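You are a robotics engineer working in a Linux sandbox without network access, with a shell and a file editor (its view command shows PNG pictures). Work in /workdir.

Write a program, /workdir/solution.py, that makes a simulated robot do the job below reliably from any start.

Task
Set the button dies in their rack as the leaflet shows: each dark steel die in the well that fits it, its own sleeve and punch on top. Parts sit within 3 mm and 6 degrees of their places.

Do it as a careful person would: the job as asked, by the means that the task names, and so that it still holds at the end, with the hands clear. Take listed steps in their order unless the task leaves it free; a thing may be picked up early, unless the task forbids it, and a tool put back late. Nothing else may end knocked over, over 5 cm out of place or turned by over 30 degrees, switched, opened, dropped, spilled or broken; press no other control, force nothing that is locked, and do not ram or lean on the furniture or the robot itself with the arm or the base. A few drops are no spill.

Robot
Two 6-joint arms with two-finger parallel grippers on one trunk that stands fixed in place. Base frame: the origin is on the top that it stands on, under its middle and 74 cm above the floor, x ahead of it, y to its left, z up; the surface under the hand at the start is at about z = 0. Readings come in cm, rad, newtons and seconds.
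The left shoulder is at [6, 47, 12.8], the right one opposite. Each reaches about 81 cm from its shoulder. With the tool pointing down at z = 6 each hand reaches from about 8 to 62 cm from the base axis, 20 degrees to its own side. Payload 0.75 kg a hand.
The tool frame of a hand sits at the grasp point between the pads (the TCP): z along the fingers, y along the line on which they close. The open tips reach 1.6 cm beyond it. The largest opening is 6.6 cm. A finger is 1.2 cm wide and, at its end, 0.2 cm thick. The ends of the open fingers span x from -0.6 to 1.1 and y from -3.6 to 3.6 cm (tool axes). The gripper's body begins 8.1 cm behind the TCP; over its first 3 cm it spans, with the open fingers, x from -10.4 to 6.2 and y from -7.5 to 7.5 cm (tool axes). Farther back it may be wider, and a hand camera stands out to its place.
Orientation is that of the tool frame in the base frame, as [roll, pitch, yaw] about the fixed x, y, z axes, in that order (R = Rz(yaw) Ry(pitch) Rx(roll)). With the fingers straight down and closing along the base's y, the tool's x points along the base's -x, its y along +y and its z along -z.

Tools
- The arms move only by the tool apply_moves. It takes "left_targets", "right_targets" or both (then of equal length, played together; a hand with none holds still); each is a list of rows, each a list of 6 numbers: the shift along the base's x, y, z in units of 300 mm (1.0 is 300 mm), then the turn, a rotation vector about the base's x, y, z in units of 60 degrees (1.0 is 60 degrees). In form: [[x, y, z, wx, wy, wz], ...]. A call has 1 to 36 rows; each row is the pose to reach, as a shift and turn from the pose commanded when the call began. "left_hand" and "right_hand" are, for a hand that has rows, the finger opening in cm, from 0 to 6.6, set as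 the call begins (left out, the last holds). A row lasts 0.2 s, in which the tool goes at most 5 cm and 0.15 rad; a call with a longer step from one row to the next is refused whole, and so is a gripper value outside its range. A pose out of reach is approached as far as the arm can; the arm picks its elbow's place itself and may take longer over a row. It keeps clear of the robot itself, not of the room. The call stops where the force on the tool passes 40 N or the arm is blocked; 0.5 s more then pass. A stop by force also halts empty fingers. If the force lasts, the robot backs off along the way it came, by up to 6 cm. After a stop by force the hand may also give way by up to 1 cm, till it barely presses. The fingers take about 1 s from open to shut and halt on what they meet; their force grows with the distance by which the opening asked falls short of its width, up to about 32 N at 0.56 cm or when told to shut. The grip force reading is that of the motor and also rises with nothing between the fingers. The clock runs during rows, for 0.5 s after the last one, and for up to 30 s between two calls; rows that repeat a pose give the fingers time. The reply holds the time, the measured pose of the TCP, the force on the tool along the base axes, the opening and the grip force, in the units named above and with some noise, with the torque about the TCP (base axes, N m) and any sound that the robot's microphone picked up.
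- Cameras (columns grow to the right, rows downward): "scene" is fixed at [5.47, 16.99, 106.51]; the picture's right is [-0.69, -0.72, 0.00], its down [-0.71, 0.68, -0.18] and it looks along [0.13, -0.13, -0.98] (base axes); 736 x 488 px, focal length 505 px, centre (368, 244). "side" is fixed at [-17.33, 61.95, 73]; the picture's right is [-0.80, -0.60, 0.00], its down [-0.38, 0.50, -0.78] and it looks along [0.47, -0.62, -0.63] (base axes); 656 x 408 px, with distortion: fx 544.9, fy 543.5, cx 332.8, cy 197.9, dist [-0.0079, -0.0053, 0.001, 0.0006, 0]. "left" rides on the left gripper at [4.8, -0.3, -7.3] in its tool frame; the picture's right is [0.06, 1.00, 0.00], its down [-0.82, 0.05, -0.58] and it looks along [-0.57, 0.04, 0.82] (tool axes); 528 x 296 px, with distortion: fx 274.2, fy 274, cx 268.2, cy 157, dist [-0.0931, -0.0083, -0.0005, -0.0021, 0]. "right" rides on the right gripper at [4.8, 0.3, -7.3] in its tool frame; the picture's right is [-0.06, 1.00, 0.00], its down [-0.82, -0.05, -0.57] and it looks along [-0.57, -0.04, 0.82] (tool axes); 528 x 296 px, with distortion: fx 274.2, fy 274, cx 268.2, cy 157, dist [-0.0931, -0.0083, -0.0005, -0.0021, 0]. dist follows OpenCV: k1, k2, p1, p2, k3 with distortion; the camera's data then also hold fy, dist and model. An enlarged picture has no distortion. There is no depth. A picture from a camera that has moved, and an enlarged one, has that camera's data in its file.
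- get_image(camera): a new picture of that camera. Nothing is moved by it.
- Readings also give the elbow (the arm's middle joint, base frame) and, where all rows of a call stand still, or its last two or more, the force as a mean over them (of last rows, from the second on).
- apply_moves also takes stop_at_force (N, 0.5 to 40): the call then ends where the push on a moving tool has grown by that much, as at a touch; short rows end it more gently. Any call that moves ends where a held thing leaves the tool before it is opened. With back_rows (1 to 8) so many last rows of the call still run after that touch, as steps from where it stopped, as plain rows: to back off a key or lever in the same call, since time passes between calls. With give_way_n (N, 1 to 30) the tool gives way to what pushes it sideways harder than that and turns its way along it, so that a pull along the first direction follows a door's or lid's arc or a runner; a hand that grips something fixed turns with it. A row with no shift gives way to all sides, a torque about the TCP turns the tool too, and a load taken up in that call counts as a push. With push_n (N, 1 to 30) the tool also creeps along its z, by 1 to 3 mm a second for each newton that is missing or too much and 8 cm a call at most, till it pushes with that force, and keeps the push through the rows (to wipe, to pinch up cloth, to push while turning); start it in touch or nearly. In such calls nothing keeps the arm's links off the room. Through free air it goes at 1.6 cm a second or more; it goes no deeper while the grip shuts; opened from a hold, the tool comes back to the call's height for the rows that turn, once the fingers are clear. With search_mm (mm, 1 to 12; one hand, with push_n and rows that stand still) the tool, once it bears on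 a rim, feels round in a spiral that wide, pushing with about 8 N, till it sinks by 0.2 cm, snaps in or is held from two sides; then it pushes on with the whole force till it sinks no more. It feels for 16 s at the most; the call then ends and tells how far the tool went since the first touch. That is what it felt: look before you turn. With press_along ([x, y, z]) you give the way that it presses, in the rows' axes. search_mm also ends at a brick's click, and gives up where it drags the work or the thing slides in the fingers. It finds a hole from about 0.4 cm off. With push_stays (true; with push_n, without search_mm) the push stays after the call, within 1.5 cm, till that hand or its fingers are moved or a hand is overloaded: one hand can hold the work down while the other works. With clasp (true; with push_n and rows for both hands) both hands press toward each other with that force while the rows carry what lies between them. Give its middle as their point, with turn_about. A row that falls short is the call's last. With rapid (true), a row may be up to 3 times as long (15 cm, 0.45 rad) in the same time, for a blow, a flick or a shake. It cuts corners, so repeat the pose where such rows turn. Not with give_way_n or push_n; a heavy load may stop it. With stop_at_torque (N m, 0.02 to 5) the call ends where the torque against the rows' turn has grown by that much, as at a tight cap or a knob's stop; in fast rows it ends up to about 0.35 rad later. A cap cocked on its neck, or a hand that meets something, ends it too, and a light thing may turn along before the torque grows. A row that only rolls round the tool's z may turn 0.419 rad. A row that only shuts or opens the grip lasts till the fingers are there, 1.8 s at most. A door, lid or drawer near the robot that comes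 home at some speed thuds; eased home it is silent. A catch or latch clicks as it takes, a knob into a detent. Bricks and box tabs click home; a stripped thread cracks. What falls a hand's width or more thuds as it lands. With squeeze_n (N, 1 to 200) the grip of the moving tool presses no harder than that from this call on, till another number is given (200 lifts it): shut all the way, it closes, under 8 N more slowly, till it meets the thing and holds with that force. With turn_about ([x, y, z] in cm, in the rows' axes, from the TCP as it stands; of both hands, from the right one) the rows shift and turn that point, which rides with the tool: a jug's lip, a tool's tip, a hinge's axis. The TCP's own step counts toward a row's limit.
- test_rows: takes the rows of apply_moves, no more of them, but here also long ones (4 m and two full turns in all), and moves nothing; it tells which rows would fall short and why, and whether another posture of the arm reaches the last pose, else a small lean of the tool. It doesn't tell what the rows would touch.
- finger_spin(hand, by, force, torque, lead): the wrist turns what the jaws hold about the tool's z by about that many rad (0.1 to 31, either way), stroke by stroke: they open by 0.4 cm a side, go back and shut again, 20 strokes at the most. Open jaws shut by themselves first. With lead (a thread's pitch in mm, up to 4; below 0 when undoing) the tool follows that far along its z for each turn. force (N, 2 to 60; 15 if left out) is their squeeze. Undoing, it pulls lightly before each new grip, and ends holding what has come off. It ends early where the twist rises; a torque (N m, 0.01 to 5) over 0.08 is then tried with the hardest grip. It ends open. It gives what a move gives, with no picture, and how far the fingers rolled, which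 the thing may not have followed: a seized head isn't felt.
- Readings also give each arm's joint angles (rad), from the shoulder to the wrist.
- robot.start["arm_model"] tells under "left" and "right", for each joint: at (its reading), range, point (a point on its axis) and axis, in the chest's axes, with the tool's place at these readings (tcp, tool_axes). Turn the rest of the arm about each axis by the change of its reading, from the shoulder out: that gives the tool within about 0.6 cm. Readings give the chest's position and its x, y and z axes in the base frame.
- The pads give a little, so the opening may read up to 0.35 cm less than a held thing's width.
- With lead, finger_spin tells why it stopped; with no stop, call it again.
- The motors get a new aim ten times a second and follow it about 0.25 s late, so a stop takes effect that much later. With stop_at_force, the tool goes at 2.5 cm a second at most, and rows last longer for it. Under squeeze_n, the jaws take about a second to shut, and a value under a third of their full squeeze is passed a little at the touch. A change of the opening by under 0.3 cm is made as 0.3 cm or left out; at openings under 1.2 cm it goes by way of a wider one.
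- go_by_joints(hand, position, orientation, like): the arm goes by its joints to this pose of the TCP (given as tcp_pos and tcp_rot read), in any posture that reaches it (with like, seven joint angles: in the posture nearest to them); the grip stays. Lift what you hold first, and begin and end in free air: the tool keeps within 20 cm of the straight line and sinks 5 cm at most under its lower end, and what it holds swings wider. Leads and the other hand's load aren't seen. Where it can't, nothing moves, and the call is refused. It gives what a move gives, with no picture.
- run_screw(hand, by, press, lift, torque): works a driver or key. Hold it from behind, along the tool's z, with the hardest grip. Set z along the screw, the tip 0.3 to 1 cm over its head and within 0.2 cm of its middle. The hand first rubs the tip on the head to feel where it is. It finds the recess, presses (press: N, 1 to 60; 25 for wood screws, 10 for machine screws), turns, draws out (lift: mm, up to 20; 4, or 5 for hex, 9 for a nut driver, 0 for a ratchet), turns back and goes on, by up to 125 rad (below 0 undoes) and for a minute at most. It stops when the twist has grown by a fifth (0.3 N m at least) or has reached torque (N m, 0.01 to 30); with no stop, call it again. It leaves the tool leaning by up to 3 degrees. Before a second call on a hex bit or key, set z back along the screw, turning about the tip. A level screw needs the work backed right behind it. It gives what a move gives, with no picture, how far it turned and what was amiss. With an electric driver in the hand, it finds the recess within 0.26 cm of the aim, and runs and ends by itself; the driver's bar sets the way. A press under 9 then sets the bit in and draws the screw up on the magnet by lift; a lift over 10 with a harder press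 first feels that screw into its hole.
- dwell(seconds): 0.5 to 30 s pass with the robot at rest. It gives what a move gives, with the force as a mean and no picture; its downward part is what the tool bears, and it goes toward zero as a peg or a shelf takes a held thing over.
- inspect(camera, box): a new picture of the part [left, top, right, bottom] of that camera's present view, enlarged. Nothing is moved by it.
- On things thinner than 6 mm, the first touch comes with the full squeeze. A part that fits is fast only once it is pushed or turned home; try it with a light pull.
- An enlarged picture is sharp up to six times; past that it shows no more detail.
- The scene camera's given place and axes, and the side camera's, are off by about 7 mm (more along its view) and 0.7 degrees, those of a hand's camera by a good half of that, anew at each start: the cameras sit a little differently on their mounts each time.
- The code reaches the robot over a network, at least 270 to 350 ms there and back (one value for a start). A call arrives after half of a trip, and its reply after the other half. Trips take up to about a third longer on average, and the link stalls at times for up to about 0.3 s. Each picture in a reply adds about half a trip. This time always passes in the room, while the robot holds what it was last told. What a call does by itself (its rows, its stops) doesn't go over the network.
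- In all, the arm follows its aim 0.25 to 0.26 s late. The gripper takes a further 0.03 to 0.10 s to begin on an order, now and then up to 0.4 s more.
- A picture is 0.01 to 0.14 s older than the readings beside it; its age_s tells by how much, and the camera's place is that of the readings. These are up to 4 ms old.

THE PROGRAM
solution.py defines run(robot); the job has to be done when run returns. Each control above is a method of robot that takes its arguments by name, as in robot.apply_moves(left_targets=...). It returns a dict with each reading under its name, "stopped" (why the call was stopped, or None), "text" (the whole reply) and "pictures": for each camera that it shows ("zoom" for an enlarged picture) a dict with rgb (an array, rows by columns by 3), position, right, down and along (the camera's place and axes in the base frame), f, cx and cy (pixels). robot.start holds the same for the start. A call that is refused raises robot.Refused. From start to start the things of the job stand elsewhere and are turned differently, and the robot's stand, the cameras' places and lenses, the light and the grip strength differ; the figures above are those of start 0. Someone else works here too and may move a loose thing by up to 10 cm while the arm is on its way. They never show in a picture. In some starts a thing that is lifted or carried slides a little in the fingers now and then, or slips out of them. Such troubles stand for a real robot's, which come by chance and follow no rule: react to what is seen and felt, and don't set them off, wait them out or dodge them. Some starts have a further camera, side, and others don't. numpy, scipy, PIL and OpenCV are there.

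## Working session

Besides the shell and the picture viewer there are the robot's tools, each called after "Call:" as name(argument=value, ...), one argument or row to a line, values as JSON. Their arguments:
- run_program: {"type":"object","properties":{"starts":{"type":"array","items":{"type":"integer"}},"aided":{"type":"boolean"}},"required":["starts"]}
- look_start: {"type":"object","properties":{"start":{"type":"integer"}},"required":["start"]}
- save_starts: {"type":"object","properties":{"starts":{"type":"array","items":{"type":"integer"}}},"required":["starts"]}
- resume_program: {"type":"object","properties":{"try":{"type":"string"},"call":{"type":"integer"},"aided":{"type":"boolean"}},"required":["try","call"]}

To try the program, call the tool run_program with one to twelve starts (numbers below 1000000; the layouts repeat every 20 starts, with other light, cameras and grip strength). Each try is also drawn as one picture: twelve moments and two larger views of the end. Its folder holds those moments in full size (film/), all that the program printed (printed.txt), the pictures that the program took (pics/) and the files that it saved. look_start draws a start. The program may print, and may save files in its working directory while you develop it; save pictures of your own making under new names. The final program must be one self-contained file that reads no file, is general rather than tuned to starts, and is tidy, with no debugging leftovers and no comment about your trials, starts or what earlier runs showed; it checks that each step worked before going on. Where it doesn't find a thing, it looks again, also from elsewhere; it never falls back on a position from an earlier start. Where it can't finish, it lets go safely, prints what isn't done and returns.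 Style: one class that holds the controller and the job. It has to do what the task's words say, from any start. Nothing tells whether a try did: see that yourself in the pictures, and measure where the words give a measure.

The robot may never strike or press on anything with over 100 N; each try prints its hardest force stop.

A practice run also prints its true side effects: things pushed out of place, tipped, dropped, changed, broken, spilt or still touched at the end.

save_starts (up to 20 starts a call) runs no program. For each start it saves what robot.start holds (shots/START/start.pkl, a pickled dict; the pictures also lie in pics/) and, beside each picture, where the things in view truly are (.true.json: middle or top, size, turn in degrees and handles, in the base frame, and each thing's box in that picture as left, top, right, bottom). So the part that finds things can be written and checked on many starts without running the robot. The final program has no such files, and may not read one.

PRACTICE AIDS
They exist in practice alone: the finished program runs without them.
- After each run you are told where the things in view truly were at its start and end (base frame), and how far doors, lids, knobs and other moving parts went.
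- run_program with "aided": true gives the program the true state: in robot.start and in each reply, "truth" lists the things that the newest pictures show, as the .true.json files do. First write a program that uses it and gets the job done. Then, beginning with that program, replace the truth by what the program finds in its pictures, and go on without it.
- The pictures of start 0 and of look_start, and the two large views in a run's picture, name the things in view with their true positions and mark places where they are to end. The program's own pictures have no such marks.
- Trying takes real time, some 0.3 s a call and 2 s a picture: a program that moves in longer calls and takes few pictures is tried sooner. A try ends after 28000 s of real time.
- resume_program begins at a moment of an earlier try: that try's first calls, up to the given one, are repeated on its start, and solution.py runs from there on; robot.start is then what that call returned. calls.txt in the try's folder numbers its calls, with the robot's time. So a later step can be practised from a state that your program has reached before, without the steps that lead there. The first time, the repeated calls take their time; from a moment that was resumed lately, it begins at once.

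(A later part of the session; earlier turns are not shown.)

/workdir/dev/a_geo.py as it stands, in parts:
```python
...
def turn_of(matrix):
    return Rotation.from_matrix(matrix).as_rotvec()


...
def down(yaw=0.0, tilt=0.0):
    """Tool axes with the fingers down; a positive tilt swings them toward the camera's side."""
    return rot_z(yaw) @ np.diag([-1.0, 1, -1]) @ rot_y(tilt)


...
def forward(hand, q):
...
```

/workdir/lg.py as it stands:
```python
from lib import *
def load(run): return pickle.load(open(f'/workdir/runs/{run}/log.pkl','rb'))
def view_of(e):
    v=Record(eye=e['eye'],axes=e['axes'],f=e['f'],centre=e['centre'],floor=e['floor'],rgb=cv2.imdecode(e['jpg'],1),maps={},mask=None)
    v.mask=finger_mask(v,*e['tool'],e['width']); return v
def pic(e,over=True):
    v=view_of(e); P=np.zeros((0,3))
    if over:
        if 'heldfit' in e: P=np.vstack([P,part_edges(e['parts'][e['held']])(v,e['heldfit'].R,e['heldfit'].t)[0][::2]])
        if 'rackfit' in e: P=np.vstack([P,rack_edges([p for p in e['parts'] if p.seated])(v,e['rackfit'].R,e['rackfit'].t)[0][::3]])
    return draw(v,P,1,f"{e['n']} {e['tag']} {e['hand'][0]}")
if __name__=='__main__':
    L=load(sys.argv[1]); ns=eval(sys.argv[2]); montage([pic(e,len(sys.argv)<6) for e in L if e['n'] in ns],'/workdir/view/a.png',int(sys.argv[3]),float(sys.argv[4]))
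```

Call:
run_program(
  starts=[160,161,162,163,164,165,166,167,168,169],
  aided=true,
)

```text
start 160: the program ran to its end; ended at 853 s after 422 calls; force stops 0; side effects: none; picture: runs/023_start160/film.png
truly, at the start (base frame, cm): tiny button die middle [28.2, 15.7, 2.9], turned 60.0 degrees; tiny die sleeve middle [21.0, -1.6, 2.4], turned -63.0 degrees; tiny die punch middle [41.9, -23.5, 2.6], turned 84.0 degrees; small button die middle [31.0, -29.9, 2.9], turned -74.0 degrees; small die sleeve middle [27.7, 28.6, 2.4], turned 61.0 degrees; small die punch middle [37.3, -22.3, 2.6], turned -116.0 degrees; medium button die middle [21.2, 29.1, 2.9], turned -15.0 degrees; medium die sleeve middle [31.8, -35.5, 2.4], turned -69.0 degrees; medium die punch middle [41.9, 15.0, 2.6], turned -105.0 degrees; large button die middle [22.3, 16.8, 2.9], turned -168.0 degrees; large die sleeve middle [22.9, -27.8, 2.4], turned 113.0 degrees; large die punch middle [37.1, 38.0, 1.8], turned 176.0 degrees; giant button die middle [30.0, -21.4, 2.9], turned -90.0 degrees; giant die sleeve middle [34.2, 22.2, 2.4], turned -15.0 degrees; giant die punch middle [20.7, -19.7, 2.6], turned 87.0 degrees; die rack middle [30.0, -2.0, 2.3], turned -90.0 degrees
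truly, at the end (base frame, cm): tiny button die middle [30.6, 9.3, 3.9], turned 30.0 degrees; tiny die sleeve middle [30.6, 9.3, 5.8], turned -108.0 degrees; tiny die punch middle [30.6, 9.3, 7.1], turned -22.0 degrees; small button die middle [30.6, 4.7, 3.9], turned 60.0 degrees; small die sleeve middle [30.6, 4.8, 5.8], turned 15.0 degrees; small die punch middle [30.6, 4.8, 7.1], turned -56.0 degrees; medium button die middle [30.6, -0.4, 3.9], turned -59.0 degrees; medium die sleeve middle [30.7, -0.4, 5.8], turned 126.0 degrees; medium die punch middle [30.7, -0.5, 7.1], turned -105.0 degrees; large button die middle [30.6, -6.0, 3.9], turned -97.0 degrees; large die sleeve middle [30.5, -6.1, 5.8], turned 158.0 degrees; large die punch middle [30.5, -6.1, 7.1], turned 124.0 degrees; giant button die middle [30.6, -12.2, 3.9], turned -120.0 degrees; giant die sleeve middle [30.5, -12.3, 5.8], turned 60.0 degrees; giant die punch middle [30.5, -12.3, 7.1], turned 117.0 degrees; small t-shirt middle [33.8, -50.0, 3.2], its own corners (two of the hem, then the upper outer ends) [[24.0, -52.9, 0.6], [32.9, -54.2, 0.2], [40.9, -57.2, 0.3], [30.3, -40.6, 0.1]], the middle of its top edge [43.7, -46.5, 1.0], 23% lying open
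165 s: it caught on the rim
194 s: it caught on the rim
All dies, sleeves and punches are in the rack.
calls 422 looks 107 real 1463 cpu 68

start 161: the program ran to its end; ended at 776 s after 388 calls; force stops 0; side effects: none; picture: runs/023_start161/film.png
truly, at the start (base frame, cm): tiny button die middle [22.8, 15.5, 2.9], turned 86.0 degrees; tiny die sleeve middle [21.8, 11.1, 2.4], turned -168.0 degrees; tiny die punch middle [23.1, 1.6, 2.6], turned 106.0 degrees; small button die middle [45.0, -29.8, 1.6], turned 92.0 degrees; small die sleeve middle [26.5, 27.2, 2.4], turned -178.0 degrees; small die punch middle [38.1, -22.3, 2.6], turned 159.0 degrees; medium button die middle [20.6, 23.6, 2.9], turned 5.0 degrees; medium die sleeve middle [32.0, -36.1, 2.4], turned -176.0 degrees; medium die punch middle [31.0, 15.5, 2.6], turned 97.0 degrees; large button die middle [40.4, 1.5, 2.9], turned 178.0 degrees; large die sleeve middle [31.5, -28.5, 2.4], turned -107.0 degrees; large die punch middle [37.6, 32.7, 2.6], turned -164.0 degrees; giant button die middle [21.0, -19.4, 2.9], turned -152.0 degrees; giant die sleeve middle [29.4, 33.2, 2.4], turned 107.0 degrees; giant die punch middle [40.7, -36.0, 2.6], turned 88.0 degrees; die rack middle [30.0, -2.0, 2.3], turned -90.0 degrees
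truly, at the end (base frame, cm): tiny button die middle [30.6, 9.4, 3.9], turned 85.0 degrees; tiny die sleeve middle [30.6, 9.3, 5.8], turned 133.0 degrees; tiny die punch middle [30.6, 9.3, 7.1], turned 15.0 degrees; small button die middle [30.6, 4.8, 3.9], turned 63.0 degrees; small die sleeve middle [30.6, 4.7, 5.8], turned 136.0 degrees; small die punch middle [30.5, 4.7, 7.1], turned -156.0 degrees; medium button die middle [30.5, -0.4, 3.9], turned -23.0 degrees; medium die sleeve middle [30.6, -0.4, 5.8], turned 18.0 degrees; medium die punch middle [30.5, -0.4, 7.1], turned 97.0 degrees; large button die middle [30.5, -6.1, 3.9], turned 133.0 degrees; large die sleeve middle [30.5, -6.1, 5.8], turned -63.0 degrees; large die punch middle [30.5, -6.1, 7.1], turned 121.0 degrees; giant button die middle [30.5, -12.2, 3.9], turned -122.0 degrees; giant die sleeve middle [30.5, -12.2, 5.8], turned 123.0 degrees; giant die punch middle [30.5, -12.2, 7.1], turned 163.0 degrees; small t-shirt middle [33.8, -50.0, 3.2], its own corners (two of the hem, then the upper outer ends) [[24.0, -52.9, 0.6], [32.9, -54.2, 0.2], [40.9, -57.2, 0.3], [30.3, -40.6, 0.1]], the middle of its top edge [43.7, -46.5, 1.0], 23% lying open
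671 s: it isn't where it was
All dies, sleeves and punches are in the rack.
calls 388 looks 100 real 1452 cpu 90

start 162: the program ran to its end; ended at 893 s after 505 calls; force stops 0; side effects: none; picture: runs/023_start162/film.png
truly, at the start (base frame, cm): tiny button die middle [42.0, 17.3, 2.9], turned -116.0 degrees; tiny die sleeve middle [22.1, 11.6, 2.4], turned 27.0 degrees; tiny die punch middle [25.1, -18.5, 2.6], turned 110.0 degrees; small button die middle [45.9, -29.5, 1.5], turned 93.0 degrees; small die sleeve middle [21.0, 41.6, 1.6], turned -5.0 degrees; small die punch middle [21.1, 16.9, 2.6], turned 45.0 degrees; medium button die middle [27.8, 34.7, 2.9], turned -52.0 degrees; medium die sleeve middle [33.4, -29.6, 2.4], turned 136.0 degrees; medium die punch middle [39.4, -6.4, 2.6], turned 69.0 degrees; large button die middle [41.9, 5.3, 2.9], turned 96.0 degrees; large die sleeve middle [20.2, -5.1, 2.4], turned -98.0 degrees; large die punch middle [33.9, 36.0, 2.6], turned -74.0 degrees; giant button die middle [31.4, -16.0, 2.9], turned 81.0 degrees; giant die sleeve middle [22.4, 25.8, 2.4], turned -35.0 degrees; giant die punch middle [20.1, -27.5, 2.6], turned 84.0 degrees; die rack middle [30.0, 3.0, 2.3], turned -90.0 degrees
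truly, at the end (base frame, cm): tiny button die middle [30.6, 14.4, 3.9], turned -130.0 degrees; tiny die sleeve middle [30.6, 14.3, 5.8], turned -33.0 degrees; tiny die punch middle [30.6, 14.4, 7.1], turned 94.0 degrees; small button die middle [30.6, 9.7, 3.9], turned 112.0 degrees; small die sleeve middle [21.0, 41.6, 1.6], turned -5.0 degrees; small die punch middle [21.1, 16.9, 2.6], turned 45.0 degrees; medium button die middle [30.6, 4.6, 3.9], turned -127.0 degrees; medium die sleeve middle [30.5, 4.6, 5.8], turned -60.0 degrees; medium die punch middle [30.5, 4.6, 7.1], turned 113.0 degrees; large button die middle [30.6, -1.1, 3.9], turned 80.0 degrees; large die sleeve middle [30.5, -1.1, 5.8], turned -99.0 degrees; large die punch middle [30.6, -1.2, 7.1], turned -134.0 degrees; giant button die middle [30.6, -7.3, 3.9], turned 110.0 degrees; giant die sleeve middle [30.5, -7.3, 5.8], turned -65.0 degrees; giant die punch middle [30.5, -7.2, 7.1], turned 128.0 degrees; small t-shirt middle [33.8, -45.0, 3.2], its own corners (two of the hem, then the upper outer ends) [[24.0, -47.9, 0.6], [32.9, -49.2, 0.2], [40.9, -52.2, 0.3], [30.3, -35.6, 0.1]], the middle of its top edge [43.7, -41.5, 1.0], 23% lying open
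91 s: it caught on the rim
131 s: it caught on the rim
365 s: the arm fell short
372 s: the arm fell short
377 s: the arm fell short
385 s: the arm fell short
393 s: the arm fell short
401 s: the arm fell short
409 s: the arm fell short
416 s: the arm fell short
419 s: the arm fell short
427 s: the arm fell short
436 s: the arm fell short
444 s: the arm fell short
451 s: the arm fell short
461 s: the arm fell short
468 s: the arm fell short
478 s: the arm fell short
486 s: the arm fell short
493 s: the arm fell short
500 s: the arm fell short
509 s: the arm fell short
516 s: the arm fell short
524 s: the arm fell short
531 s: the arm fell short
Not in the rack: small sleeve, small punch
calls 505 looks 116 real 1555 cpu 106

start 163: the program ran to its end; ended at 1063 s after 543 calls; force stops 0; side effects: none; picture: runs/023_start163/film.png
truly, at the start (base frame, cm): tiny button die middle [24.2, 18.3, 2.9], turned 73.0 degrees; tiny die sleeve middle [36.0, 9.4, 2.4], turned -139.0 degrees; tiny die punch middle [33.8, -15.1, 2.6], turned 77.0 degrees; small button die middle [40.6, -15.9, 1.9], turned -28.0 degrees; small die sleeve middle [15.1, 16.6, 2.4], turned 4.0 degrees; small die punch middle [34.3, -10.0, 2.6], turned -90.0 degrees; medium button die middle [21.9, 30.9, 2.9], turned -9.0 degrees; medium die sleeve middle [22.3, -34.6, 2.4], turned 84.0 degrees; medium die punch middle [30.8, 16.2, 2.6], turned -166.0 degrees; large button die middle [37.1, 0.6, 2.9], turned -16.0 degrees; large die sleeve middle [22.8, -28.7, 2.4], turned 14.0 degrees; large die punch middle [15.9, 26.4, 2.6], turned 88.0 degrees; giant button die middle [19.8, -20.7, 2.9], turned -96.0 degrees; giant die sleeve middle [32.3, 28.1, 2.4], turned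 -18.0 degrees; giant die punch middle [15.7, -31.5, 2.6], turned 77.0 degrees; die rack middle [25.0, -2.0, 2.3], turned -90.0 degrees
truly, at the end (base frame, cm): tiny button die middle [25.6, 9.3, 3.9], turned 98.0 degrees; tiny die sleeve middle [25.6, 9.3, 5.8], turned -154.0 degrees; tiny die punch middle [25.6, 9.3, 7.1], turned 61.0 degrees; small button die middle [25.6, 4.7, 3.9], turned 35.0 degrees; small die sleeve middle [25.6, 4.7, 5.8], turned -12.0 degrees; small die punch middle [25.6, 4.7, 7.1], turned -61.0 degrees; medium button die middle [25.6, -0.5, 3.9], turned 46.0 degrees; medium die sleeve middle [25.6, -0.5, 5.8], turned 114.0 degrees; medium die punch middle [25.6, -0.5, 7.1], turned 167.0 degrees; large button die middle [25.6, -6.1, 3.9], turned -168.0 degrees; large die sleeve middle [25.5, -6.1, 5.8], turned 58.0 degrees; large die punch middle [25.5, -6.1, 7.1], turned 58.0 degrees; giant button die middle [25.6, -12.2, 3.9], turned -69.0 degrees; giant die sleeve middle [25.6, -12.3, 5.8], turned 87.0 degrees; giant die punch middle [25.5, -12.3, 7.1], turned -89.0 degrees; small t-shirt middle [28.8, -50.0, 3.2], its own corners (two of the hem, then the upper outer ends) [[19.0, -52.9, 0.6], [27.9, -54.2, 0.2], [35.9, -57.2, 0.3], [25.3, -40.6, 0.1]], the middle of its top edge [38.7, -46.5, 1.0], 23% lying open
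80 s: it isn't where it was
156 s: it slipped out of the fingers
197 s: it caught on the rim
210 s: it caught on the rim
289 s: it caught on the rim
349 s: it caught on the rim
831 s: it slipped out of the fingers
All dies, sleeves and punches are in the rack.
calls 543 looks 134 real 1808 cpu 128

start 164: the program ran to its end; ended at 906 s after 481 calls; force stops 0; side effects: none; picture: runs/023_start164/film.png
truly, at the start (base frame, cm): tiny button die middle [35.3, 6.9, 2.9], turned -32.0 degrees; tiny die sleeve middle [36.7, -14.0, 2.4], turned -95.0 degrees; tiny die punch middle [39.0, -6.6, 1.1], turned 100.0 degrees; small button die middle [33.4, -32.0, 2.9], turned -113.0 degrees; small die sleeve middle [22.0, 31.8, 2.4], turned -112.0 degrees; small die punch middle [28.1, 16.6, 2.6], turned 32.0 degrees; medium button die middle [16.5, 25.5, 2.9], turned 1.0 degrees; medium die sleeve middle [34.6, -25.1, 2.4], turned 6.0 degrees; medium die punch middle [35.1, 14.1, 2.6], turned -88.0 degrees; large button die middle [36.8, 0.9, 2.9], turned -172.0 degrees; large die sleeve middle [16.0, -10.4, 2.4], turned -35.0 degrees; large die punch middle [34.6, 37.5, 1.8], turned -160.0 degrees; giant button die middle [20.8, -21.5, 2.9], turned -173.0 degrees; giant die sleeve middle [27.6, 23.4, 2.4], turned -25.0 degrees; giant die punch middle [19.0, -30.2, 2.6], turned -37.0 degrees; button die leaflet middle [51.2, -3.6, 13.3], turned -88.0 degrees
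truly, at the end (base frame, cm): tiny button die middle [25.7, 9.4, 3.9], turned -48.0 degrees; tiny die sleeve middle [25.6, 9.4, 5.8], turned -63.0 degrees; tiny die punch middle [25.7, 9.3, 7.1], turned -164.0 degrees; small button die middle [25.6, 4.8, 3.9], turned -54.0 degrees; small die sleeve middle [25.6, 4.7, 5.8], turned -158.0 degrees; small die punch middle [25.6, 4.7, 7.1], turned 1.0 degrees; medium button die middle [25.6, -0.4, 3.9], turned -30.0 degrees; medium die sleeve middle [25.6, -0.3, 5.8], turned 64.0 degrees; medium die punch middle [25.6, -0.3, 7.1], turned -104.0 degrees; large button die middle [25.6, -6.1, 3.9], turned -173.0 degrees; large die sleeve middle [25.6, -6.1, 5.8], turned 24.0 degrees; large die punch middle [25.6, -6.1, 7.1], turned 17.0 degrees; giant button die middle [25.6, -12.2, 3.9], turned -143.0 degrees; giant die sleeve middle [25.6, -12.2, 5.8], turned -12.0 degrees; giant die punch middle [25.6, -12.3, 7.1], turned -7.0 degrees; small t-shirt middle [28.8, -50.0, 3.2], its own corners (two of the hem, then the upper outer ends) [[19.1, -52.9, 0.6], [27.9, -54.2, 0.2], [35.9, -57.2, 0.3], [25.3, -40.6, 0.1]], the middle of its top edge [38.8, -46.5, 1.0], 23% lying open
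121 s: it caught on the rim
305 s: it doesn't come into line with its seat
449 s: it slipped out of the fingers
668 s: it slipped out of the fingers
All dies, sleeves and punches are in the rack.
calls 481 looks 112 real 1608 cpu 94

start 165: the program ran to its end; ended at 772 s after 409 calls; force stops 0; side effects: none; picture: runs/023_start165/film.png
truly, at the start (base frame, cm): tiny button die middle [44.4, 10.2, 2.9], turned -167.0 degrees; tiny die sleeve middle [26.0, 2.2, 2.4], turned 71.0 degrees; tiny die punch middle [46.9, -9.2, 2.6], turned 31.0 degrees; small button die middle [44.7, -32.8, 2.9], turned 101.0 degrees; small die sleeve middle [44.7, 17.9, 2.4], turned 28.0 degrees; small die punch middle [37.8, -27.2, 2.6], turned 112.0 degrees; medium button die middle [38.3, 19.8, 2.9], turned 164.0 degrees; medium die sleeve middle [25.6, -31.2, 2.4], turned -91.0 degrees; medium die punch middle [26.8, -7.6, 2.6], turned -40.0 degrees; large button die middle [44.7, 2.9, 2.9], turned -174.0 degrees; large die sleeve middle [29.0, -40.1, 2.4], turned -26.0 degrees; large die punch middle [47.5, 32.3, 1.8], turned 178.0 degrees; giant button die middle [32.0, -27.7, 2.9], turned -100.0 degrees; giant die sleeve middle [27.7, 15.7, 2.4], turned -97.0 degrees; giant die punch middle [47.2, -39.6, 2.6], turned -149.0 degrees; die rack middle [35.0, -7.0, 2.3], turned -90.0 degrees
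truly, at the end (base frame, cm): tiny button die middle [35.7, 4.4, 3.9], turned 178.0 degrees; tiny die sleeve middle [35.7, 4.4, 5.8], turned 71.0 degrees; tiny die punch middle [35.7, 4.4, 7.1], turned 46.0 degrees; small button die middle [35.6, -0.3, 3.9], turned 175.0 degrees; small die sleeve middle [35.6, -0.2, 5.8], turned -14.0 degrees; small die punch middle [35.6, -0.2, 7.1], turned 172.0 degrees; medium button die middle [35.6, -5.4, 3.9], turned 122.0 degrees; medium die sleeve middle [35.6, -5.4, 5.8], turned -30.0 degrees; medium die punch middle [35.6, -5.5, 7.1], turned 21.0 degrees; large button die middle [35.6, -11.1, 3.9], turned 157.0 degrees; large die sleeve middle [35.6, -11.1, 5.8], turned 95.0 degrees; large die punch middle [35.6, -11.0, 7.1], turned -130.0 degrees; giant button die middle [35.6, -17.2, 3.9], turned -39.0 degrees; giant die sleeve middle [35.6, -17.2, 5.8], turned -8.0 degrees; giant die punch middle [35.5, -17.2, 7.1], turned -74.0 degrees; small t-shirt middle [38.8, -55.0, 3.2], its own corners (two of the hem, then the upper outer ends) [[29.1, -57.9, 0.6], [37.9, -59.2, 0.2], [45.9, -62.2, 0.3], [35.3, -45.6, 0.1]], the middle of its top edge [48.8, -51.5, 1.0], 23% lying open
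82 s: it caught on the rim
92 s: it caught on the rim
266 s: it caught on the rim
All dies, sleeves and punches are in the rack.
calls 409 looks 107 real 1348 cpu 85

start 166: the program ran to its end; ended at 1058 s after 489 calls; force stops 0; side effects: none; picture: runs/023_start166/film.png
truly, at the start (base frame, cm): tiny button die middle [44.7, -2.8, 1.3], turned -90.0 degrees; tiny die sleeve middle [22.4, -13.0, 2.4], turned 120.0 degrees; tiny die punch middle [37.9, 16.1, 2.6], turned -137.0 degrees; small button die middle [45.3, -9.1, 1.9], turned 86.0 degrees; small die sleeve middle [43.8, 14.3, 1.8], turned 102.0 degrees; small die punch middle [37.4, -7.0, 2.6], turned 6.0 degrees; medium button die middle [29.5, 33.6, 2.9], turned -176.0 degrees; medium die sleeve middle [26.9, -30.0, 2.4], turned -172.0 degrees; medium die punch middle [22.3, 11.0, 2.6], turned -112.0 degrees; large button die middle [35.2, 24.9, 2.9], turned 109.0 degrees; large die sleeve middle [30.2, -20.7, 2.4], turned 127.0 degrees; large die punch middle [27.1, 26.1, 2.6], turned 23.0 degrees; giant button die middle [41.3, -16.0, 2.9], turned -140.0 degrees; giant die sleeve middle [20.7, 19.9, 2.4], turned -97.0 degrees; giant die punch middle [39.0, -27.1, 2.6], turned -88.0 degrees; die rack middle [30.0, 3.0, 2.3], turned -90.0 degrees
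truly, at the end (base frame, cm): tiny button die middle [30.6, 14.3, 3.9], turned -65.0 degrees; tiny die sleeve middle [30.5, 14.3, 5.8], turned 152.0 degrees; tiny die punch middle [30.6, 14.3, 7.1], turned 163.0 degrees; small button die middle [30.6, 9.7, 3.9], turned 127.0 degrees; small die sleeve middle [30.6, 9.6, 5.8], turned 151.0 degrees; small die punch middle [30.5, 9.6, 7.1], turned 64.0 degrees; medium button die middle [30.6, 4.6, 3.9], turned 124.0 degrees; medium die sleeve middle [30.6, 4.5, 5.8], turned -53.0 degrees; medium die punch middle [30.6, 4.5, 7.1], turned 173.0 degrees; large button die middle [30.6, -1.1, 3.9], turned 64.0 degrees; large die sleeve middle [30.6, -1.1, 5.8], turned 171.0 degrees; large die punch middle [30.5, -1.1, 7.1], turned -23.0 degrees; giant button die middle [30.6, -7.2, 3.9], turned -125.0 degrees; giant die sleeve middle [30.6, -7.2, 5.8], turned -128.0 degrees; giant die punch middle [30.6, -7.2, 7.1], turned -28.0 degrees; small t-shirt middle [33.8, -45.0, 3.2], its own corners (two of the hem, then the upper outer ends) [[24.0, -47.9, 0.6], [32.9, -49.2, 0.2], [40.9, -52.2, 0.3], [30.3, -35.6, 0.1]], the middle of its top edge [43.7, -41.5, 1.0], 23% lying open
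285 s: it caught on the rim
412 s: it slipped out of the fingers
638 s: it isn't where it was
All dies, sleeves and punches are in the rack.
calls 489 looks 118 real 1769 cpu 127

start 167: the program ran to its end; ended at 886 s after 414 calls; force stops 0; side effects: none; picture: runs/023_start167/film.png
truly, at the start (base frame, cm): tiny button die middle [25.7, 18.5, 2.9], turned 148.0 degrees; tiny die sleeve middle [32.6, 8.8, 2.4], turned 34.0 degrees; tiny die punch middle [17.8, -19.7, 2.6], turned -160.0 degrees; small button die middle [34.5, -27.0, 2.9], turned 178.0 degrees; small die sleeve middle [13.7, 36.3, 1.6], turned 2.0 degrees; small die punch middle [35.4, -12.4, 2.6], turned -173.0 degrees; medium button die middle [23.8, 36.8, 1.8], turned 176.0 degrees; medium die sleeve middle [17.5, -29.2, 2.4], turned 45.0 degrees; medium die punch middle [17.1, 8.6, 2.6], turned 2.0 degrees; large button die middle [34.3, -2.0, 2.9], turned -90.0 degrees; large die sleeve middle [23.5, -36.2, 2.4], turned 90.0 degrees; large die punch middle [16.3, 23.0, 2.6], turned -132.0 degrees; giant button die middle [25.0, -21.4, 2.9], turned -90.0 degrees; giant die sleeve middle [35.6, 21.7, 2.4], turned -123.0 degrees; giant die punch middle [33.0, -35.0, 2.6], turned -90.0 degrees; button die leaflet middle [50.3, -2.5, 13.3], turned -90.0 degrees
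truly, at the end (base frame, cm): tiny button die middle [25.6, 9.4, 3.9], turned 119.0 degrees; tiny die sleeve middle [25.6, 9.3, 5.8], turned -57.0 degrees; tiny die punch middle [25.5, 9.3, 7.1], turned -64.0 degrees; small button die middle [25.6, 4.8, 3.9], turned -121.0 degrees; small die sleeve middle [13.7, 36.3, 1.6], turned 2.0 degrees; small die punch middle [35.4, -12.4, 2.6], turned -173.0 degrees; medium button die middle [25.6, -0.5, 3.9], turned 113.0 degrees; medium die sleeve middle [25.5, -0.4, 5.8], turned 76.0 degrees; medium die punch middle [25.5, -0.4, 7.1], turned -73.0 degrees; large button die middle [25.5, -6.1, 3.9], turned 1.0 degrees; large die sleeve middle [25.5, -6.0, 5.8], turned -120.0 degrees; large die punch middle [25.5, -6.0, 7.1], turned -160.0 degrees; giant button die middle [25.5, -12.2, 3.9], turned -60.0 degrees; giant die sleeve middle [25.6, -12.2, 5.8], turned 45.0 degrees; giant die punch middle [25.5, -12.2, 7.1], turned -2.0 degrees; small t-shirt middle [28.8, -50.0, 3.2], its own corners (two of the hem, then the upper outer ends) [[19.0, -52.9, 0.6], [27.9, -54.2, 0.2], [35.9, -57.2, 0.3], [25.3, -40.6, 0.1]], the middle of its top edge [38.7, -46.5, 1.0], 23% lying open
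468 s: no hand can get at it
474 s: no hand can get at it
480 s: no hand can get at it
486 s: no hand can get at it
492 s: no hand can get at it
498 s: no hand can get at it
592 s: it slipped out of the fingers
666 s: it slipped out of the fingers
710 s: it slipped out of the fingers
Not in the rack: small sleeve, small punch
calls 414 looks 94 real 1610 cpu 155

start 168: the program ran to its end; ended at 1052 s after 539 calls; force stops 0; side effects: none; picture: runs/023_start168/film.png
truly, at the start (base frame, cm): tiny button die middle [21.5, 12.1, 2.9], turned -52.0 degrees; tiny die sleeve middle [41.6, 18.6, 2.4], turned 65.0 degrees; tiny die punch middle [41.1, -7.1, 2.6], turned 29.0 degrees; small button die middle [20.8, -15.2, 2.9], turned 17.0 degrees; small die sleeve middle [23.1, 46.8, 1.5], turned -5.0 degrees; small die punch middle [44.2, 9.1, 1.3], turned -93.0 degrees; medium button die middle [20.8, 18.6, 2.9], turned -139.0 degrees; medium die sleeve middle [32.7, -24.8, 2.4], turned -90.0 degrees; medium die punch middle [41.0, 28.7, 2.6], turned 75.0 degrees; large button die middle [38.9, 5.7, 2.9], turned 180.0 degrees; large die sleeve middle [28.2, -18.2, 2.4], turned 170.0 degrees; large die punch middle [30.7, 35.9, 2.6], turned 160.0 degrees; giant button die middle [30.0, -11.4, 2.9], turned -90.0 degrees; giant die sleeve middle [20.3, 28.3, 2.4], turned -169.0 degrees; giant die punch middle [41.3, -17.3, 2.6], turned 137.0 degrees; die rack middle [30.0, 8.0, 2.3], turned -90.0 degrees
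truly, at the end (base frame, cm): tiny button die middle [30.6, 19.3, 3.9], turned -97.0 degrees; tiny die sleeve middle [30.6, 19.3, 5.8], turned 65.0 degrees; tiny die punch middle [30.6, 19.3, 7.1], turned 29.0 degrees; small button die middle [30.6, 14.7, 3.9], turned 19.0 degrees; small die sleeve middle [30.6, 14.7, 5.8], turned -137.0 degrees; small die punch middle [30.6, 14.6, 7.1], turned -115.0 degrees; medium button die middle [30.6, 9.6, 3.9], turned -171.0 degrees; medium die sleeve middle [30.6, 9.6, 5.8], turned -15.0 degrees; medium die punch middle [30.6, 9.6, 7.1], turned 16.0 degrees; large button die middle [30.6, 4.0, 3.9], turned 104.0 degrees; large die sleeve middle [30.5, 4.0, 5.8], turned -165.0 degrees; large die punch middle [30.5, 3.9, 7.1], turned 100.0 degrees; giant button die middle [30.6, -2.2, 3.9], turned 10.0 degrees; giant die sleeve middle [30.6, -2.2, 5.8], turned 166.0 degrees; giant die punch middle [30.6, -2.3, 7.1], turned 135.0 degrees; small t-shirt middle [33.8, -40.0, 3.2], its own corners (two of the hem, then the upper outer ends) [[24.0, -42.9, 0.6], [32.9, -44.2, 0.2], [40.9, -47.2, 0.3], [30.3, -30.6, 0.1]], the middle of its top edge [43.7, -36.5, 1.0], 23% lying open
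208 s: it slipped out of the fingers
274 s: it slipped out of the fingers
305 s: it slipped out of the fingers
372 s: it slipped out of the fingers
414 s: it caught on the rim
524 s: it slipped out of the fingers
All dies, sleeves and punches are in the rack.
calls 539 looks 120 real 1812 cpu 121

start 169: the program ran to its end; ended at 907 s after 499 calls; force stops 0; side effects: none; picture: runs/023_start169/film.png
truly, at the start (base frame, cm): tiny button die middle [22.8, 13.4, 2.9], turned -174.0 degrees; tiny die sleeve middle [38.7, 1.4, 2.4], turned -102.0 degrees; tiny die punch middle [44.1, 5.0, 1.1], turned -35.0 degrees; small button die middle [29.3, -36.5, 2.9], turned -17.0 degrees; small die sleeve middle [27.9, 33.6, 2.4], turned 125.0 degrees; small die punch middle [22.9, -17.0, 2.6], turned -8.0 degrees; medium button die middle [21.2, 32.9, 2.9], turned -148.0 degrees; medium die sleeve middle [24.4, -27.6, 2.4], turned 168.0 degrees; medium die punch middle [31.7, 18.3, 2.6], turned 146.0 degrees; large button die middle [40.3, -10.1, 2.9], turned -21.0 degrees; large die sleeve middle [30.0, -28.2, 2.4], turned -90.0 degrees; large die punch middle [29.4, 24.7, 2.6], turned -38.0 degrees; giant button die middle [30.0, -21.4, 2.9], turned -90.0 degrees; giant die sleeve middle [41.1, 27.8, 2.4], turned 86.0 degrees; giant die punch middle [38.1, -29.4, 2.6], turned -126.0 degrees; die rack middle [30.0, -2.0, 2.3], turned -90.0 degrees
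truly, at the end (base frame, cm): tiny button die middle [30.6, 9.3, 3.9], turned 140.0 degrees; tiny die sleeve middle [30.6, 9.4, 5.8], turned -176.0 degrees; tiny die punch middle [30.6, 9.4, 7.1], turned 122.0 degrees; small button die middle [30.6, 4.7, 3.9], turned 174.0 degrees; small die sleeve middle [30.7, 4.8, 5.8], turned 66.0 degrees; small die punch middle [30.7, 4.8, 7.1], turned 37.0 degrees; medium button die middle [30.6, -0.4, 3.9], turned 152.0 degrees; medium die sleeve middle [30.6, -0.4, 5.8], turned -146.0 degrees; medium die punch middle [30.6, -0.3, 7.1], turned 100.0 degrees; large button die middle [30.6, -6.1, 3.9], turned -6.0 degrees; large die sleeve middle [30.7, -6.1, 5.8], turned -27.0 degrees; large die punch middle [30.7, -6.0, 7.1], turned -98.0 degrees; giant button die middle [30.6, -12.2, 3.9], turned -60.0 degrees; giant die sleeve middle [30.6, -12.2, 5.8], turned 145.0 degrees; giant die punch middle [30.5, -12.3, 7.1], turned -65.0 degrees; small t-shirt middle [33.8, -50.0, 3.2], its own corners (two of the hem, then the upper outer ends) [[24.1, -52.9, 0.6], [32.9, -54.2, 0.2], [40.9, -57.2, 0.3], [30.3, -40.6, 0.1]], the middle of its top edge [43.8, -46.5, 1.0], 23% lying open
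127 s: it caught on the rim
248 s: it caught on the rim
273 s: it caught on the rim
294 s: it caught on the rim
335 s: it caught on the rim
All dies, sleeves and punches are in the rack.
calls 499 looks 133 real 1635 cpu 92
```

```bash
cd /workdir; grep -n -B8 -A12 -m1 "fell short" runs/023_start162/trace.txt | cut -c1-190; echo -----; grep -n -B10 -A8 -m1 "no hand" runs/023_start167/trace.txt | cut -c1-190
```

```text
133- 170  342.7   fingers 4.3 4.29 0.0 [31.82  8.49  4.99]
134- 172  344.5   note small die s0.65 [31.63  8.68  3.89] 0 [ 0.05 -0.01  0.04] SEATED true[30.6  9.7  3.9]/0
135- 172  344.5 STEP small sleeve 1 [22.19 40.52  1.58] 90 true[21.  41.6  1.6]/90 real 763
136- 173  349.5   travel l [22.66 40.59  8.24] err [0.02 0.2  0.17] tilt 17
137- 174  349.5   recognise small sleeve s0.72 e9.1 [22.41 40.72  1.55] 89 true[21.  41.6  1.6]/90
138- 174  349.5   note small sleeve s0.72 [22.41 40.72  1.55] 89   true[21.  41.6  1.6]/90
139- 174  349.5 STEP small sleeve 2 [22.41 40.72  1.55] 89 true[21.  41.6  1.6]/90 real 771
140- 175  359.6   travel l [23.54 44.54  4.75] err [-0.45 -0.04  3.  ] tilt 55
141: 180  365.0   !! RuntimeError('the arm fell short') true[21.  41.6  1.6]/90
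142- 181  366.1 STEP small sleeve 3 [22.41 40.72  1.55] 89 true[21.  41.6  1.6]/90 real 792
143- 182  368.2   travel l [23.54 44.54  4.75] err [-0.74 -1.14 -0.43] tilt 55
144- 186  372.3   !! RuntimeError('the arm fell short') true[21.  41.6  1.6]/90
145- 187  373.4 STEP small sleeve 4 [22.41 40.72  1.55] 89 true[21.  41.6  1.6]/90 real 803
146- 188  375.5   travel l [23.54 44.54  4.75] err [-0.64 -0.89 -0.56] tilt 55
147- 190  377.2   !! RuntimeError('the arm fell short') true[21.  41.6  1.6]/90
148- 191  378.7 STEP small sleeve 5 [22.41 40.72  1.55] 89 true[21.  41.6  1.6]/90 real 810
149- 192  381.2   travel l [23.54 44.54  4.75] err [ 0.45  0.8  -0.72] tilt 55
150- 196  385.4   !! RuntimeError('the arm fell short') true[21.  41.6  1.6]/90
151- 197  386.6 STEP small sleeve 6 [22.41 40.72  1.55] 89 true[21.  41.6  1.6]/90 real 819
152- 198  388.8   travel l [23.54 44.54  4.75] err [-0.66 -0.91  0.6 ] tilt 55
153- 202  392.9   !! RuntimeError('the arm fell short') true[21.  41.6  1.6]/90
-----
157- 213  457.4   off [0.04 0.01 0.42] tilt 0.9 rack s0.73 held s0.81 [0.17 0.01 0.84] sl0.0 true[25.6  9.4  7. ]/0
158- 214  459.8   sink 1.32 [-0.03 -0.02  0.1 ] [0.4, -0.2, 5.3]
159- 215  459.8   off [-0.01 -0.04 -0.8 ] tilt 0.5 rack s0.76 held s0.80 [0.16 0.01 0.84] sl0.5 true[25.6  9.3  5.8]/0
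160- 216  462.0   fingers 3.8 3.81 0.1 [23.21  9.6   6.47]
161- 218  463.8   note tiny sleeve s0.75 [23.36  9.65  5.86] 0 [ 0.03 -0.06  0.06] SEATED true[25.6  9.3  5.8]/0
162- 218  463.8 STEP small sleeve 1 [11.04 36.63  1.55] 91 true[13.7 36.3  1.6]/90 real 928
163- 219  468.4   travel l [11.98 34.78  7.43] err [0.21 0.12 0.34] tilt 32
164- 220  468.4   recognise small sleeve s0.72 e10.1 [11.05 36.44  1.62] 91 true[13.7 36.3  1.6]/90
165- 220  468.4   note small sleeve s0.72 [11.05 36.44  1.62] 91   true[13.7 36.3  1.6]/90
166- 220  468.4 STEP small sleeve 2 [11.05 36.44  1.62] 91 true[13.7 36.3  1.6]/90 real 936
167: 220  468.4   !! RuntimeError('no hand can get at it') true[13.7 36.3  1.6]/90
168- 221  472.4 STEP small sleeve 5 [11.05 36.44  1.62] 91 true[13.7 36.3  1.6]/90 real 940
169- 222  474.4   travel l [11.99 34.59  7.51] err [-0.1   0.11 -0.06] tilt 32
170- 223  474.4   recognise small sleeve s0.72 e9.9 [11.09 36.48  1.61] 88 true[13.7 36.3  1.6]/90
171- 223  474.4   note small sleeve s0.72 [11.09 36.48  1.61] 88   true[13.7 36.3  1.6]/90
172- 223  474.4 STEP small sleeve 6 [11.09 36.48  1.61] 88 true[13.7 36.3  1.6]/90 real 945
173- 223  474.4   !! RuntimeError('no hand can get at it') true[13.7 36.3  1.6]/90
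174- 224  478.4 STEP small sleeve 9 [11.09 36.48  1.61] 88 true[13.7 36.3  1.6]/90 real 948
175- 225  480.3   travel l [12.03 34.63  7.49] err [-0.06  0.03 -0.25] tilt 32
```

```bash
cd /workdir; for r in 017_start102 017_start107 022_start142 022_start147 023_start168 018_start128; do echo == $r; grep -A14 -m1 "STEP small sleeve" runs/$r/trace.txt | grep -E "travel|fingers|!!|STEP" | head -7 | cut -c1-150; done
```

```text
== 017_start102
 138  274.0 STEP small sleeve 1 [21.74 41.79  1.68] 90 true[21.  41.6  1.6]/90 real 414
 139  279.1   travel l [22.7  41.62  7.99] err [-0.09  0.36  0.42] tilt 17 droop [0.36 0.38]
 140  279.1 STEP small sleeve 2 [21.58 41.58  1.67] 91 true[21.  41.6  1.6]/90 real 419
 141  288.4   travel l [22.4  38.53  5.69] err [0.06 0.08 0.21] tilt 42 droop [0.35 0.4 ]
 145  293.1   fingers 0.0 2.99 29.6 [21.63 41.23  2.68]
 146  294.8 STEP small sleeve 3 [21.58 41.58  1.67] 91 true[21.4 39.8  5.1]/91 real 435
 148  303.4   travel l [40.38 16.32  5.52] err [ 0.42  0.66 -0.74] tilt 43 droop [0.37 0.43]
== 017_start107
 192  395.1 STEP small sleeve 1 [13.1  35.56  1.58] 90 true[13.7 36.3  1.6]/90 real 550
 193  400.4   travel l [13.44 34.84  7.83] err [-0.07  0.81  0.15] tilt 17 droop [0.19 0.7 ]
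 194  400.4 STEP small sleeve 2 [13.07 35.62  1.57] 90 true[13.7 36.3  1.6]/90 real 554
 195  404.4   travel l [13.23 32.8   5.84] err [-0.07  0.03  0.08] tilt 30 droop [0.17 0.71]
 199  409.7   fingers 0.0 3.0 33.1 [13.1  34.98  2.33]
 200  411.3 STEP small sleeve 3 [13.07 35.62  1.57] 90 true[13.7 34.9  5.2]/91 real 564
 203  423.3   travel l [13.08 14.67  5.71] err [-0.69  0.15 -0.73] tilt 54 droop [0.17 0.72]
== 022_start142
 249  555.6 STEP small sleeve 1 [21.42 40.71  1.59] 91 true[21.  41.6  1.6]/90 real 1060
 250  562.4   travel l [22.4  40.74  7.18] err [-0.36  0.37  0.01] tilt 17
 251  562.4 STEP small sleeve 2 [21.3  40.55  1.54] 91 true[21.  41.6  1.6]/90 real 1072
 252  570.8   travel l [22.24 38.04  5.89] err [-0.32  0.42 -0.1 ] tilt 28
 256  575.7   fingers 0.0 3.0 28.6 [21.41 39.91  2.46]
 257  577.4 STEP small sleeve 3 [21.3  40.55  1.54] 91 true[21.6 40.3  5.4]/91 real 1089
 259  585.4   travel l [39.87 14.79  6.  ] err [-0.75  0.14 -0.97] tilt 54
== 022_start147
 136  273.6 STEP small sleeve 1 None None true[13.7 36.3  1.6]/90 real 531
 138  282.4   travel r [ 22 -61  27] err [ 0.17 -0.36 -0.17] tilt 0
 149  300.7   travel r [15.17 -3.78 19.18] err [0.02 0.01 0.06] tilt 17
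 151  306.5   travel r [ 15.62 -23.8   19.18] err [-0.08  0.11  0.22] tilt 17
 153  316.2   travel r [ 22 -61  27] err [ 0.17 -0.22 -0.34] tilt 0
 154  322.9   travel l [15.22 17.97 18.75] err [-0.06  0.03 -0.04] tilt 17
 156  331.0   travel l [22 61 27] err [ 0.21  0.56 -0.09] tilt 0
== 023_start168
 231  431.7 STEP small sleeve 1 [22.74 47.96  1.58] 90 true[23.1 46.8  1.5]/90 real 881
 232  438.8   travel l [23.59 48.2   7.79] err [-0.22  0.02  0.23] tilt 17
 233  438.8 STEP small sleeve 2 [22.87 47.52  1.49] 92 true[23.1 46.8  1.5]/90 real 891
 234  448.0   travel l [24.09 50.82  5.19] err [-0.12 -0.05  0.07] tilt 40
 238  452.8   fingers 0.0 3.02 24.0 [23.32 48.31  2.44]
 239  454.4 STEP small sleeve 3 [22.87 47.52  1.49] 92 true[23.7 48.5  5.1]/89 real 908
 242  468.4   travel l [19.44 14.76  5.93] err [ 0.21  0.52 -0.97] tilt 50
== 018_start128
 191  404.8 STEP small sleeve 1 [21.94 45.64  1.38] 90 true[23.1 46.8  1.5]/90 real 745
 192  411.5   travel l [22.5  46.06  7.65] err [-0.13  0.35 -0.08] tilt 17
 193  411.5 STEP small sleeve 2 [22.24 45.43  1.57] 88 true[23.1 46.8  1.5]/90 real 758
 194  424.2   travel l [23.58 48.67  5.29] err [-0.38 -0.05 -0.08] tilt 40
 198  429.1   fingers 0.0 3.02 26.1 [22.59 46.23  2.22]
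 199  430.7 STEP small sleeve 3 [22.24 45.43  1.57] 88 true[24.  48.6  5.1]/90 real 777
 202  447.1   travel l [18.85 14.2   5.85] err [-0.34  0.23 -0.61] tilt 54
```

```bash
cd /workdir; python3 - <<'E'
from lg import *
m=pickle.load(open('runs/023_start162/moves.pkl','rb'))
for e in m:
    if 172<=e['n']<192: print(e['n'],e['tag'],e['q0'],'->',e['cmd'][-1],e['q1'],len(e['cmd']),forward('left',e['cmd'][-1])[0],forward('left',e['q1'])[0],e['F'])
E
ls runs/023_start162 ; sed -n 175,182p runs/023_start162/calls.txt; ls shots/202/pics
```

```text
172 travel [ 1.    0.39  1.5  -0.05  1.26 -0.58] -> [ 0.41 -0.29  2.43 -0.1   1.31 -0.1 ] [ 0.41 -0.3   2.43 -0.09  1.33 -0.11] 17 [21.71 42.3   8.12] [21.62 42.16  8.48] [1.6, -2.0, -0.8]
174 travel [ 0.41 -0.3   2.43 -0.09  1.33 -0.11] -> [-0.58  0.14  2.49  0.52  1.39 -2.46] [-0.58  0.02  2.46  0.51  1.53 -2.37] 35 [21.03 45.12  4.02] [21.   45.22  7.64] [1.2, 0.5, 1.7]
176 go [-0.58  0.02  2.46  0.51  1.53 -2.37] -> [-0.56  0.22  2.53  0.56  1.27 -2.54] [-0.56  0.08  2.51  0.53  1.42 -2.44] 4 [20.73 44.24  1.45] [20.75 44.45  5.13] [-0.2, 1.3, 1.6]
177 go [-0.56  0.08  2.51  0.53  1.42 -2.44] -> [-0.57  0.25  2.53  0.58  1.24 -2.56] [-0.57  0.1   2.52  0.54  1.39 -2.46] 1 [20.96 44.33  0.71] [20.93 44.46  4.47] [0.0, 0.0, 1.6]
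178 go [-0.57  0.1   2.52  0.54  1.39 -2.46] -> [-0.56  0.26  2.52  0.58  1.23 -2.57] [-0.57  0.13  2.51  0.55  1.38 -2.48] 1 [21.51 44.53  0.42] [21.13 44.44  4.08] [-3.2, -0.7, 2.4]
180 go [-0.56  0.13  2.52  0.56  1.36 -2.48] -> [-0.61  0.22  2.46  0.53  1.31 -2.54] [-0.56  0.13  2.52  0.56  1.36 -2.48] 3 [22.38 46.57  1.96] [21.15 44.27  3.87] [1.4, 1.8, 0.1]
181 travel [-0.56  0.13  2.52  0.56  1.36 -2.48] -> [-0.63  0.23  2.47  0.53  1.32 -2.55] [-0.56  0.13  2.52  0.55  1.39 -2.47] 6 [21.91 46.43  1.92] [20.68 44.05  4.28] [0.5, 0.6, 1.6]
183 go [-0.56  0.13  2.52  0.55  1.39 -2.47] -> [-0.63  0.24  2.45  0.53  1.3  -2.56] [-0.56  0.13  2.51  0.56  1.37 -2.48] 1 [22.62 47.02  1.57] [21.11 44.35  3.97] [-2.6, -1.4, 1.6]
184 go [-0.56  0.13  2.51  0.56  1.37 -2.48] -> [-0.55  0.27  2.52  0.6   1.21 -2.59] [-0.56  0.13  2.51  0.56  1.37 -2.48] 4 [21.65 44.19  0.03] [21.24 44.43  3.93] [-0.7, -0.1, 0.8]
186 go [-0.56  0.13  2.51  0.56  1.37 -2.48] -> [-0.63  0.22  2.43  0.53  1.33 -2.55] [-0.56  0.13  2.51  0.56  1.37 -2.48] 3 [23.19 47.49  2.22] [21.25 44.45  3.91] [-0.2, 0.0, 2.6]
187 travel [-0.56  0.13  2.51  0.56  1.37 -2.48] -> [-0.64  0.23  2.44  0.53  1.33 -2.56] [-0.57  0.14  2.52  0.55  1.39 -2.48] 6 [22.64 47.18  2.13] [20.78 44.29  4.16] [0.9, 0.6, 1.6]
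190 go [-0.56  0.12  2.51  0.56  1.37 -2.47] -> [-0.68  0.18  2.36  0.49  1.4  -2.53] [-0.67  0.17  2.36  0.49  1.39 -2.54] 3 [23.99 49.7   3.9 ] [24.27 49.54  3.9 ] [-1.4, -3.5, -0.4]
191 travel [-0.67  0.17  2.36  0.49  1.39 -2.54] -> [-0.61  0.17  2.48  0.53  1.39 -2.49] [-0.61  0.15  2.47  0.53  1.39 -2.49] 8 [21.4  45.68  3.73] [21.87 45.97  3.98] [0.0, 1.8, 2.2]
calls.txt
film
film.png
log.pkl
moves.pkl
pics
printed.txt
solution.py
trace.txt
175 359.6 s apply_moves
176 359.9 s inspect
177 361.9 s apply_moves
178 362.9 s apply_moves
179 364.0 s apply_moves
180 365.0 s apply_moves
181 366.1 s apply_moves
182 368.2 s apply_moves
000_left.json
000_left.png
000_left.true.json
000_right.json
000_right.png
000_right.true.json
000_scene.json
000_scene.png
000_scene.true.json
000_side.json
000_side.png
000_side.true.json
```

```bash
cd /workdir; cp solution.py /tmp/sol_dbg.py; cat dev/a_geo.py > solution.py; cat >> solution.py <<'E'


def run(robot):
    r=robot.start
    p0=np.array(r['left_tcp_pos']); R0=Rotation.from_euler('xyz',r['left_tcp_rot']).as_matrix()
    def rows(poses): return [np.r_[(p-p0)/30,turn_of(R@R0.T)/(np.pi/3)].tolist() for p,R in poses]
    p,R=forward('left',np.array([-0.56,0.2,2.53,0.56,1.3,-2.52])); print(p0,p,R.round(2))
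    t=robot.test_rows(left_targets=rows([(p+[4,4,6],R),(p+[0,0,6],R),(p+[0,0,3],R),(p,R),(p+[2,0,0],R),(p+[4,0,0],R),(p+[6,0,0],R)]))
    print({k:(v if k!='pictures' else 0) for k,v in t.items()})
    for tilt in (0,.5,-.5):
      for yaw in (0,1.57,-1.57):
        R=down(yaw,tilt)
        t=robot.test_rows(left_targets=rows([(np.array([x,47,3.]),R) for x in (26,24,22,21,20,19,18,17,16,15)]))
        print(tilt,yaw,t['text'][:330])
E
```

```text
(no output)
```

Call:
resume_program(
  try="023_start162",
  call=174,
)

```text
start 162: the program ran to its end; ended at 354 s after 10 calls; force stops 0; side effects: none; picture: runs/024_start162/film.png
truly, at the start (base frame, cm): tiny button die middle [42.0, 17.3, 2.9], turned -116.0 degrees; tiny die sleeve middle [22.1, 11.6, 2.4], turned 27.0 degrees; tiny die punch middle [25.1, -18.5, 2.6], turned 110.0 degrees; small button die middle [45.9, -29.5, 1.5], turned 93.0 degrees; small die sleeve middle [21.0, 41.6, 1.6], turned -5.0 degrees; small die punch middle [21.1, 16.9, 2.6], turned 45.0 degrees; medium button die middle [27.8, 34.7, 2.9], turned -52.0 degrees; medium die sleeve middle [33.4, -29.6, 2.4], turned 136.0 degrees; medium die punch middle [39.4, -6.4, 2.6], turned 69.0 degrees; large button die middle [41.9, 5.3, 2.9], turned 96.0 degrees; large die sleeve middle [20.2, -5.1, 2.4], turned -98.0 degrees; large die punch middle [33.9, 36.0, 2.6], turned -74.0 degrees; giant button die middle [31.4, -16.0, 2.9], turned 81.0 degrees; giant die sleeve middle [22.4, 25.8, 2.4], turned -35.0 degrees; giant die punch middle [20.1, -27.5, 2.6], turned 84.0 degrees; die rack middle [30.0, 3.0, 2.3], turned -90.0 degrees
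truly, at the end (base frame, cm): tiny button die middle [30.6, 14.4, 3.9], turned -130.0 degrees; tiny die sleeve middle [22.1, 11.6, 2.4], turned 27.0 degrees; tiny die punch middle [25.1, -18.5, 2.6], turned 110.0 degrees; small button die middle [30.6, 9.7, 3.9], turned 112.0 degrees; small die sleeve middle [21.0, 41.6, 1.6], turned -5.0 degrees; small die punch middle [21.1, 16.9, 2.6], turned 45.0 degrees; medium button die middle [30.6, 4.5, 3.9], turned -127.0 degrees; medium die sleeve middle [33.4, -29.6, 2.4], turned 136.0 degrees; medium die punch middle [39.4, -6.4, 2.6], turned 69.0 degrees; large button die middle [30.6, -1.1, 3.9], turned 80.0 degrees; large die sleeve middle [20.2, -5.1, 2.4], turned -98.0 degrees; large die punch middle [33.9, 36.0, 2.6], turned -74.0 degrees; giant button die middle [30.6, -7.3, 3.9], turned 110.0 degrees; giant die sleeve middle [22.4, 25.8, 2.4], turned -35.0 degrees; giant die punch middle [20.1, -27.5, 2.6], turned 84.0 degrees; small t-shirt middle [33.8, -45.0, 3.2], its own corners (two of the hem, then the upper outer ends) [[24.0, -47.9, 0.6], [32.9, -49.2, 0.2], [40.9, -52.2, 0.3], [30.3, -35.6, 0.1]], the middle of its top edge [43.7, -41.5, 1.0], 23% lying open
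[21.61 42.15  8.51] [20.74415236 44.17991541  2.10618662] [[-0.16  0.95 -0.27]
 [ 0.62 -0.12 -0.77]
 [-0.77 -0.29 -0.57]]
{'stopped': None, 'text': "left hand would fall short: row 3, 4, 5 (row 3: the arm would meet the robot's body; short by 2.7 cm and 0.0 rad; another posture of the arm reaches the last pose)", 'left hand would fall short': "row 3, 4, 5 (row 3: the arm would meet the robot's body; short by 2.7 cm and 0.0 rad; another posture of the arm reaches the last pose)", 'pictures': 0}
0 0 left hand would fall short: row 6, 7, 8, 9, 10 (row 6: the arm would meet the robot's body; short by 0.7 cm and 0.0 rad; no clear posture reaches the last pose from here)
0 1.57 left hand would fall short: row 3, 4, 5, 6, 7, 8, 9, 10 (row 3: the arm would meet the robot's body; short by 1.2 cm and 0.0 rad; no clear posture reaches the last pose from here)
0 -1.57 left hand would fall short: row 3, 4, 5, 6, 7, 8, 9, 10 (row 3: the arm would meet the robot's body; short by 1.1 cm and 0.0 rad; no clear posture reaches the last pose from here)
0.5 0 left hand would fall short: row 8, 9, 10 (row 8: the arm would meet the robot's body; short by 1.2 cm and 0.0 rad; no clear posture reaches the last pose from here)
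0.5 1.57 left hand would fall short: row 3, 4, 5, 6, 7, 8, 9, 10 (row 3: the arm would meet the robot's body; short by 1.2 cm and 0.0 rad; no clear posture reaches the last pose from here)
0.5 -1.57 left hand would fall short: row 3, 4, 5, 6, 7, 8, 9, 10 (row 3: the arm would meet the robot's body; short by 1.0 cm and 0.0 rad; no clear posture reaches the last pose from here)
-0.5 0 left hand would fall short: row 1, 2, 3, 4, 5, 6, 7, 8, 9, 10 (row 1: the arm would meet the robot's body; short by 0.7 cm and 0.087 rad; no clear posture reaches the last pose from here)
-0.5 1.57 left hand would fall short: row 3, 4, 5, 6, 7, 8, 9, 10 (row 3: the arm would meet the robot's body; short by 1.0 cm and 0.0 rad; no clear posture reaches the last pose from here)
-0.5 -1.57 left hand would fall short: row 3, 4, 5, 6, 7, 8, 9, 10 (row 3: the arm would meet the robot's body; short by 1.1 cm and 0.0 rad; no clear posture reaches the last pose from here)
```

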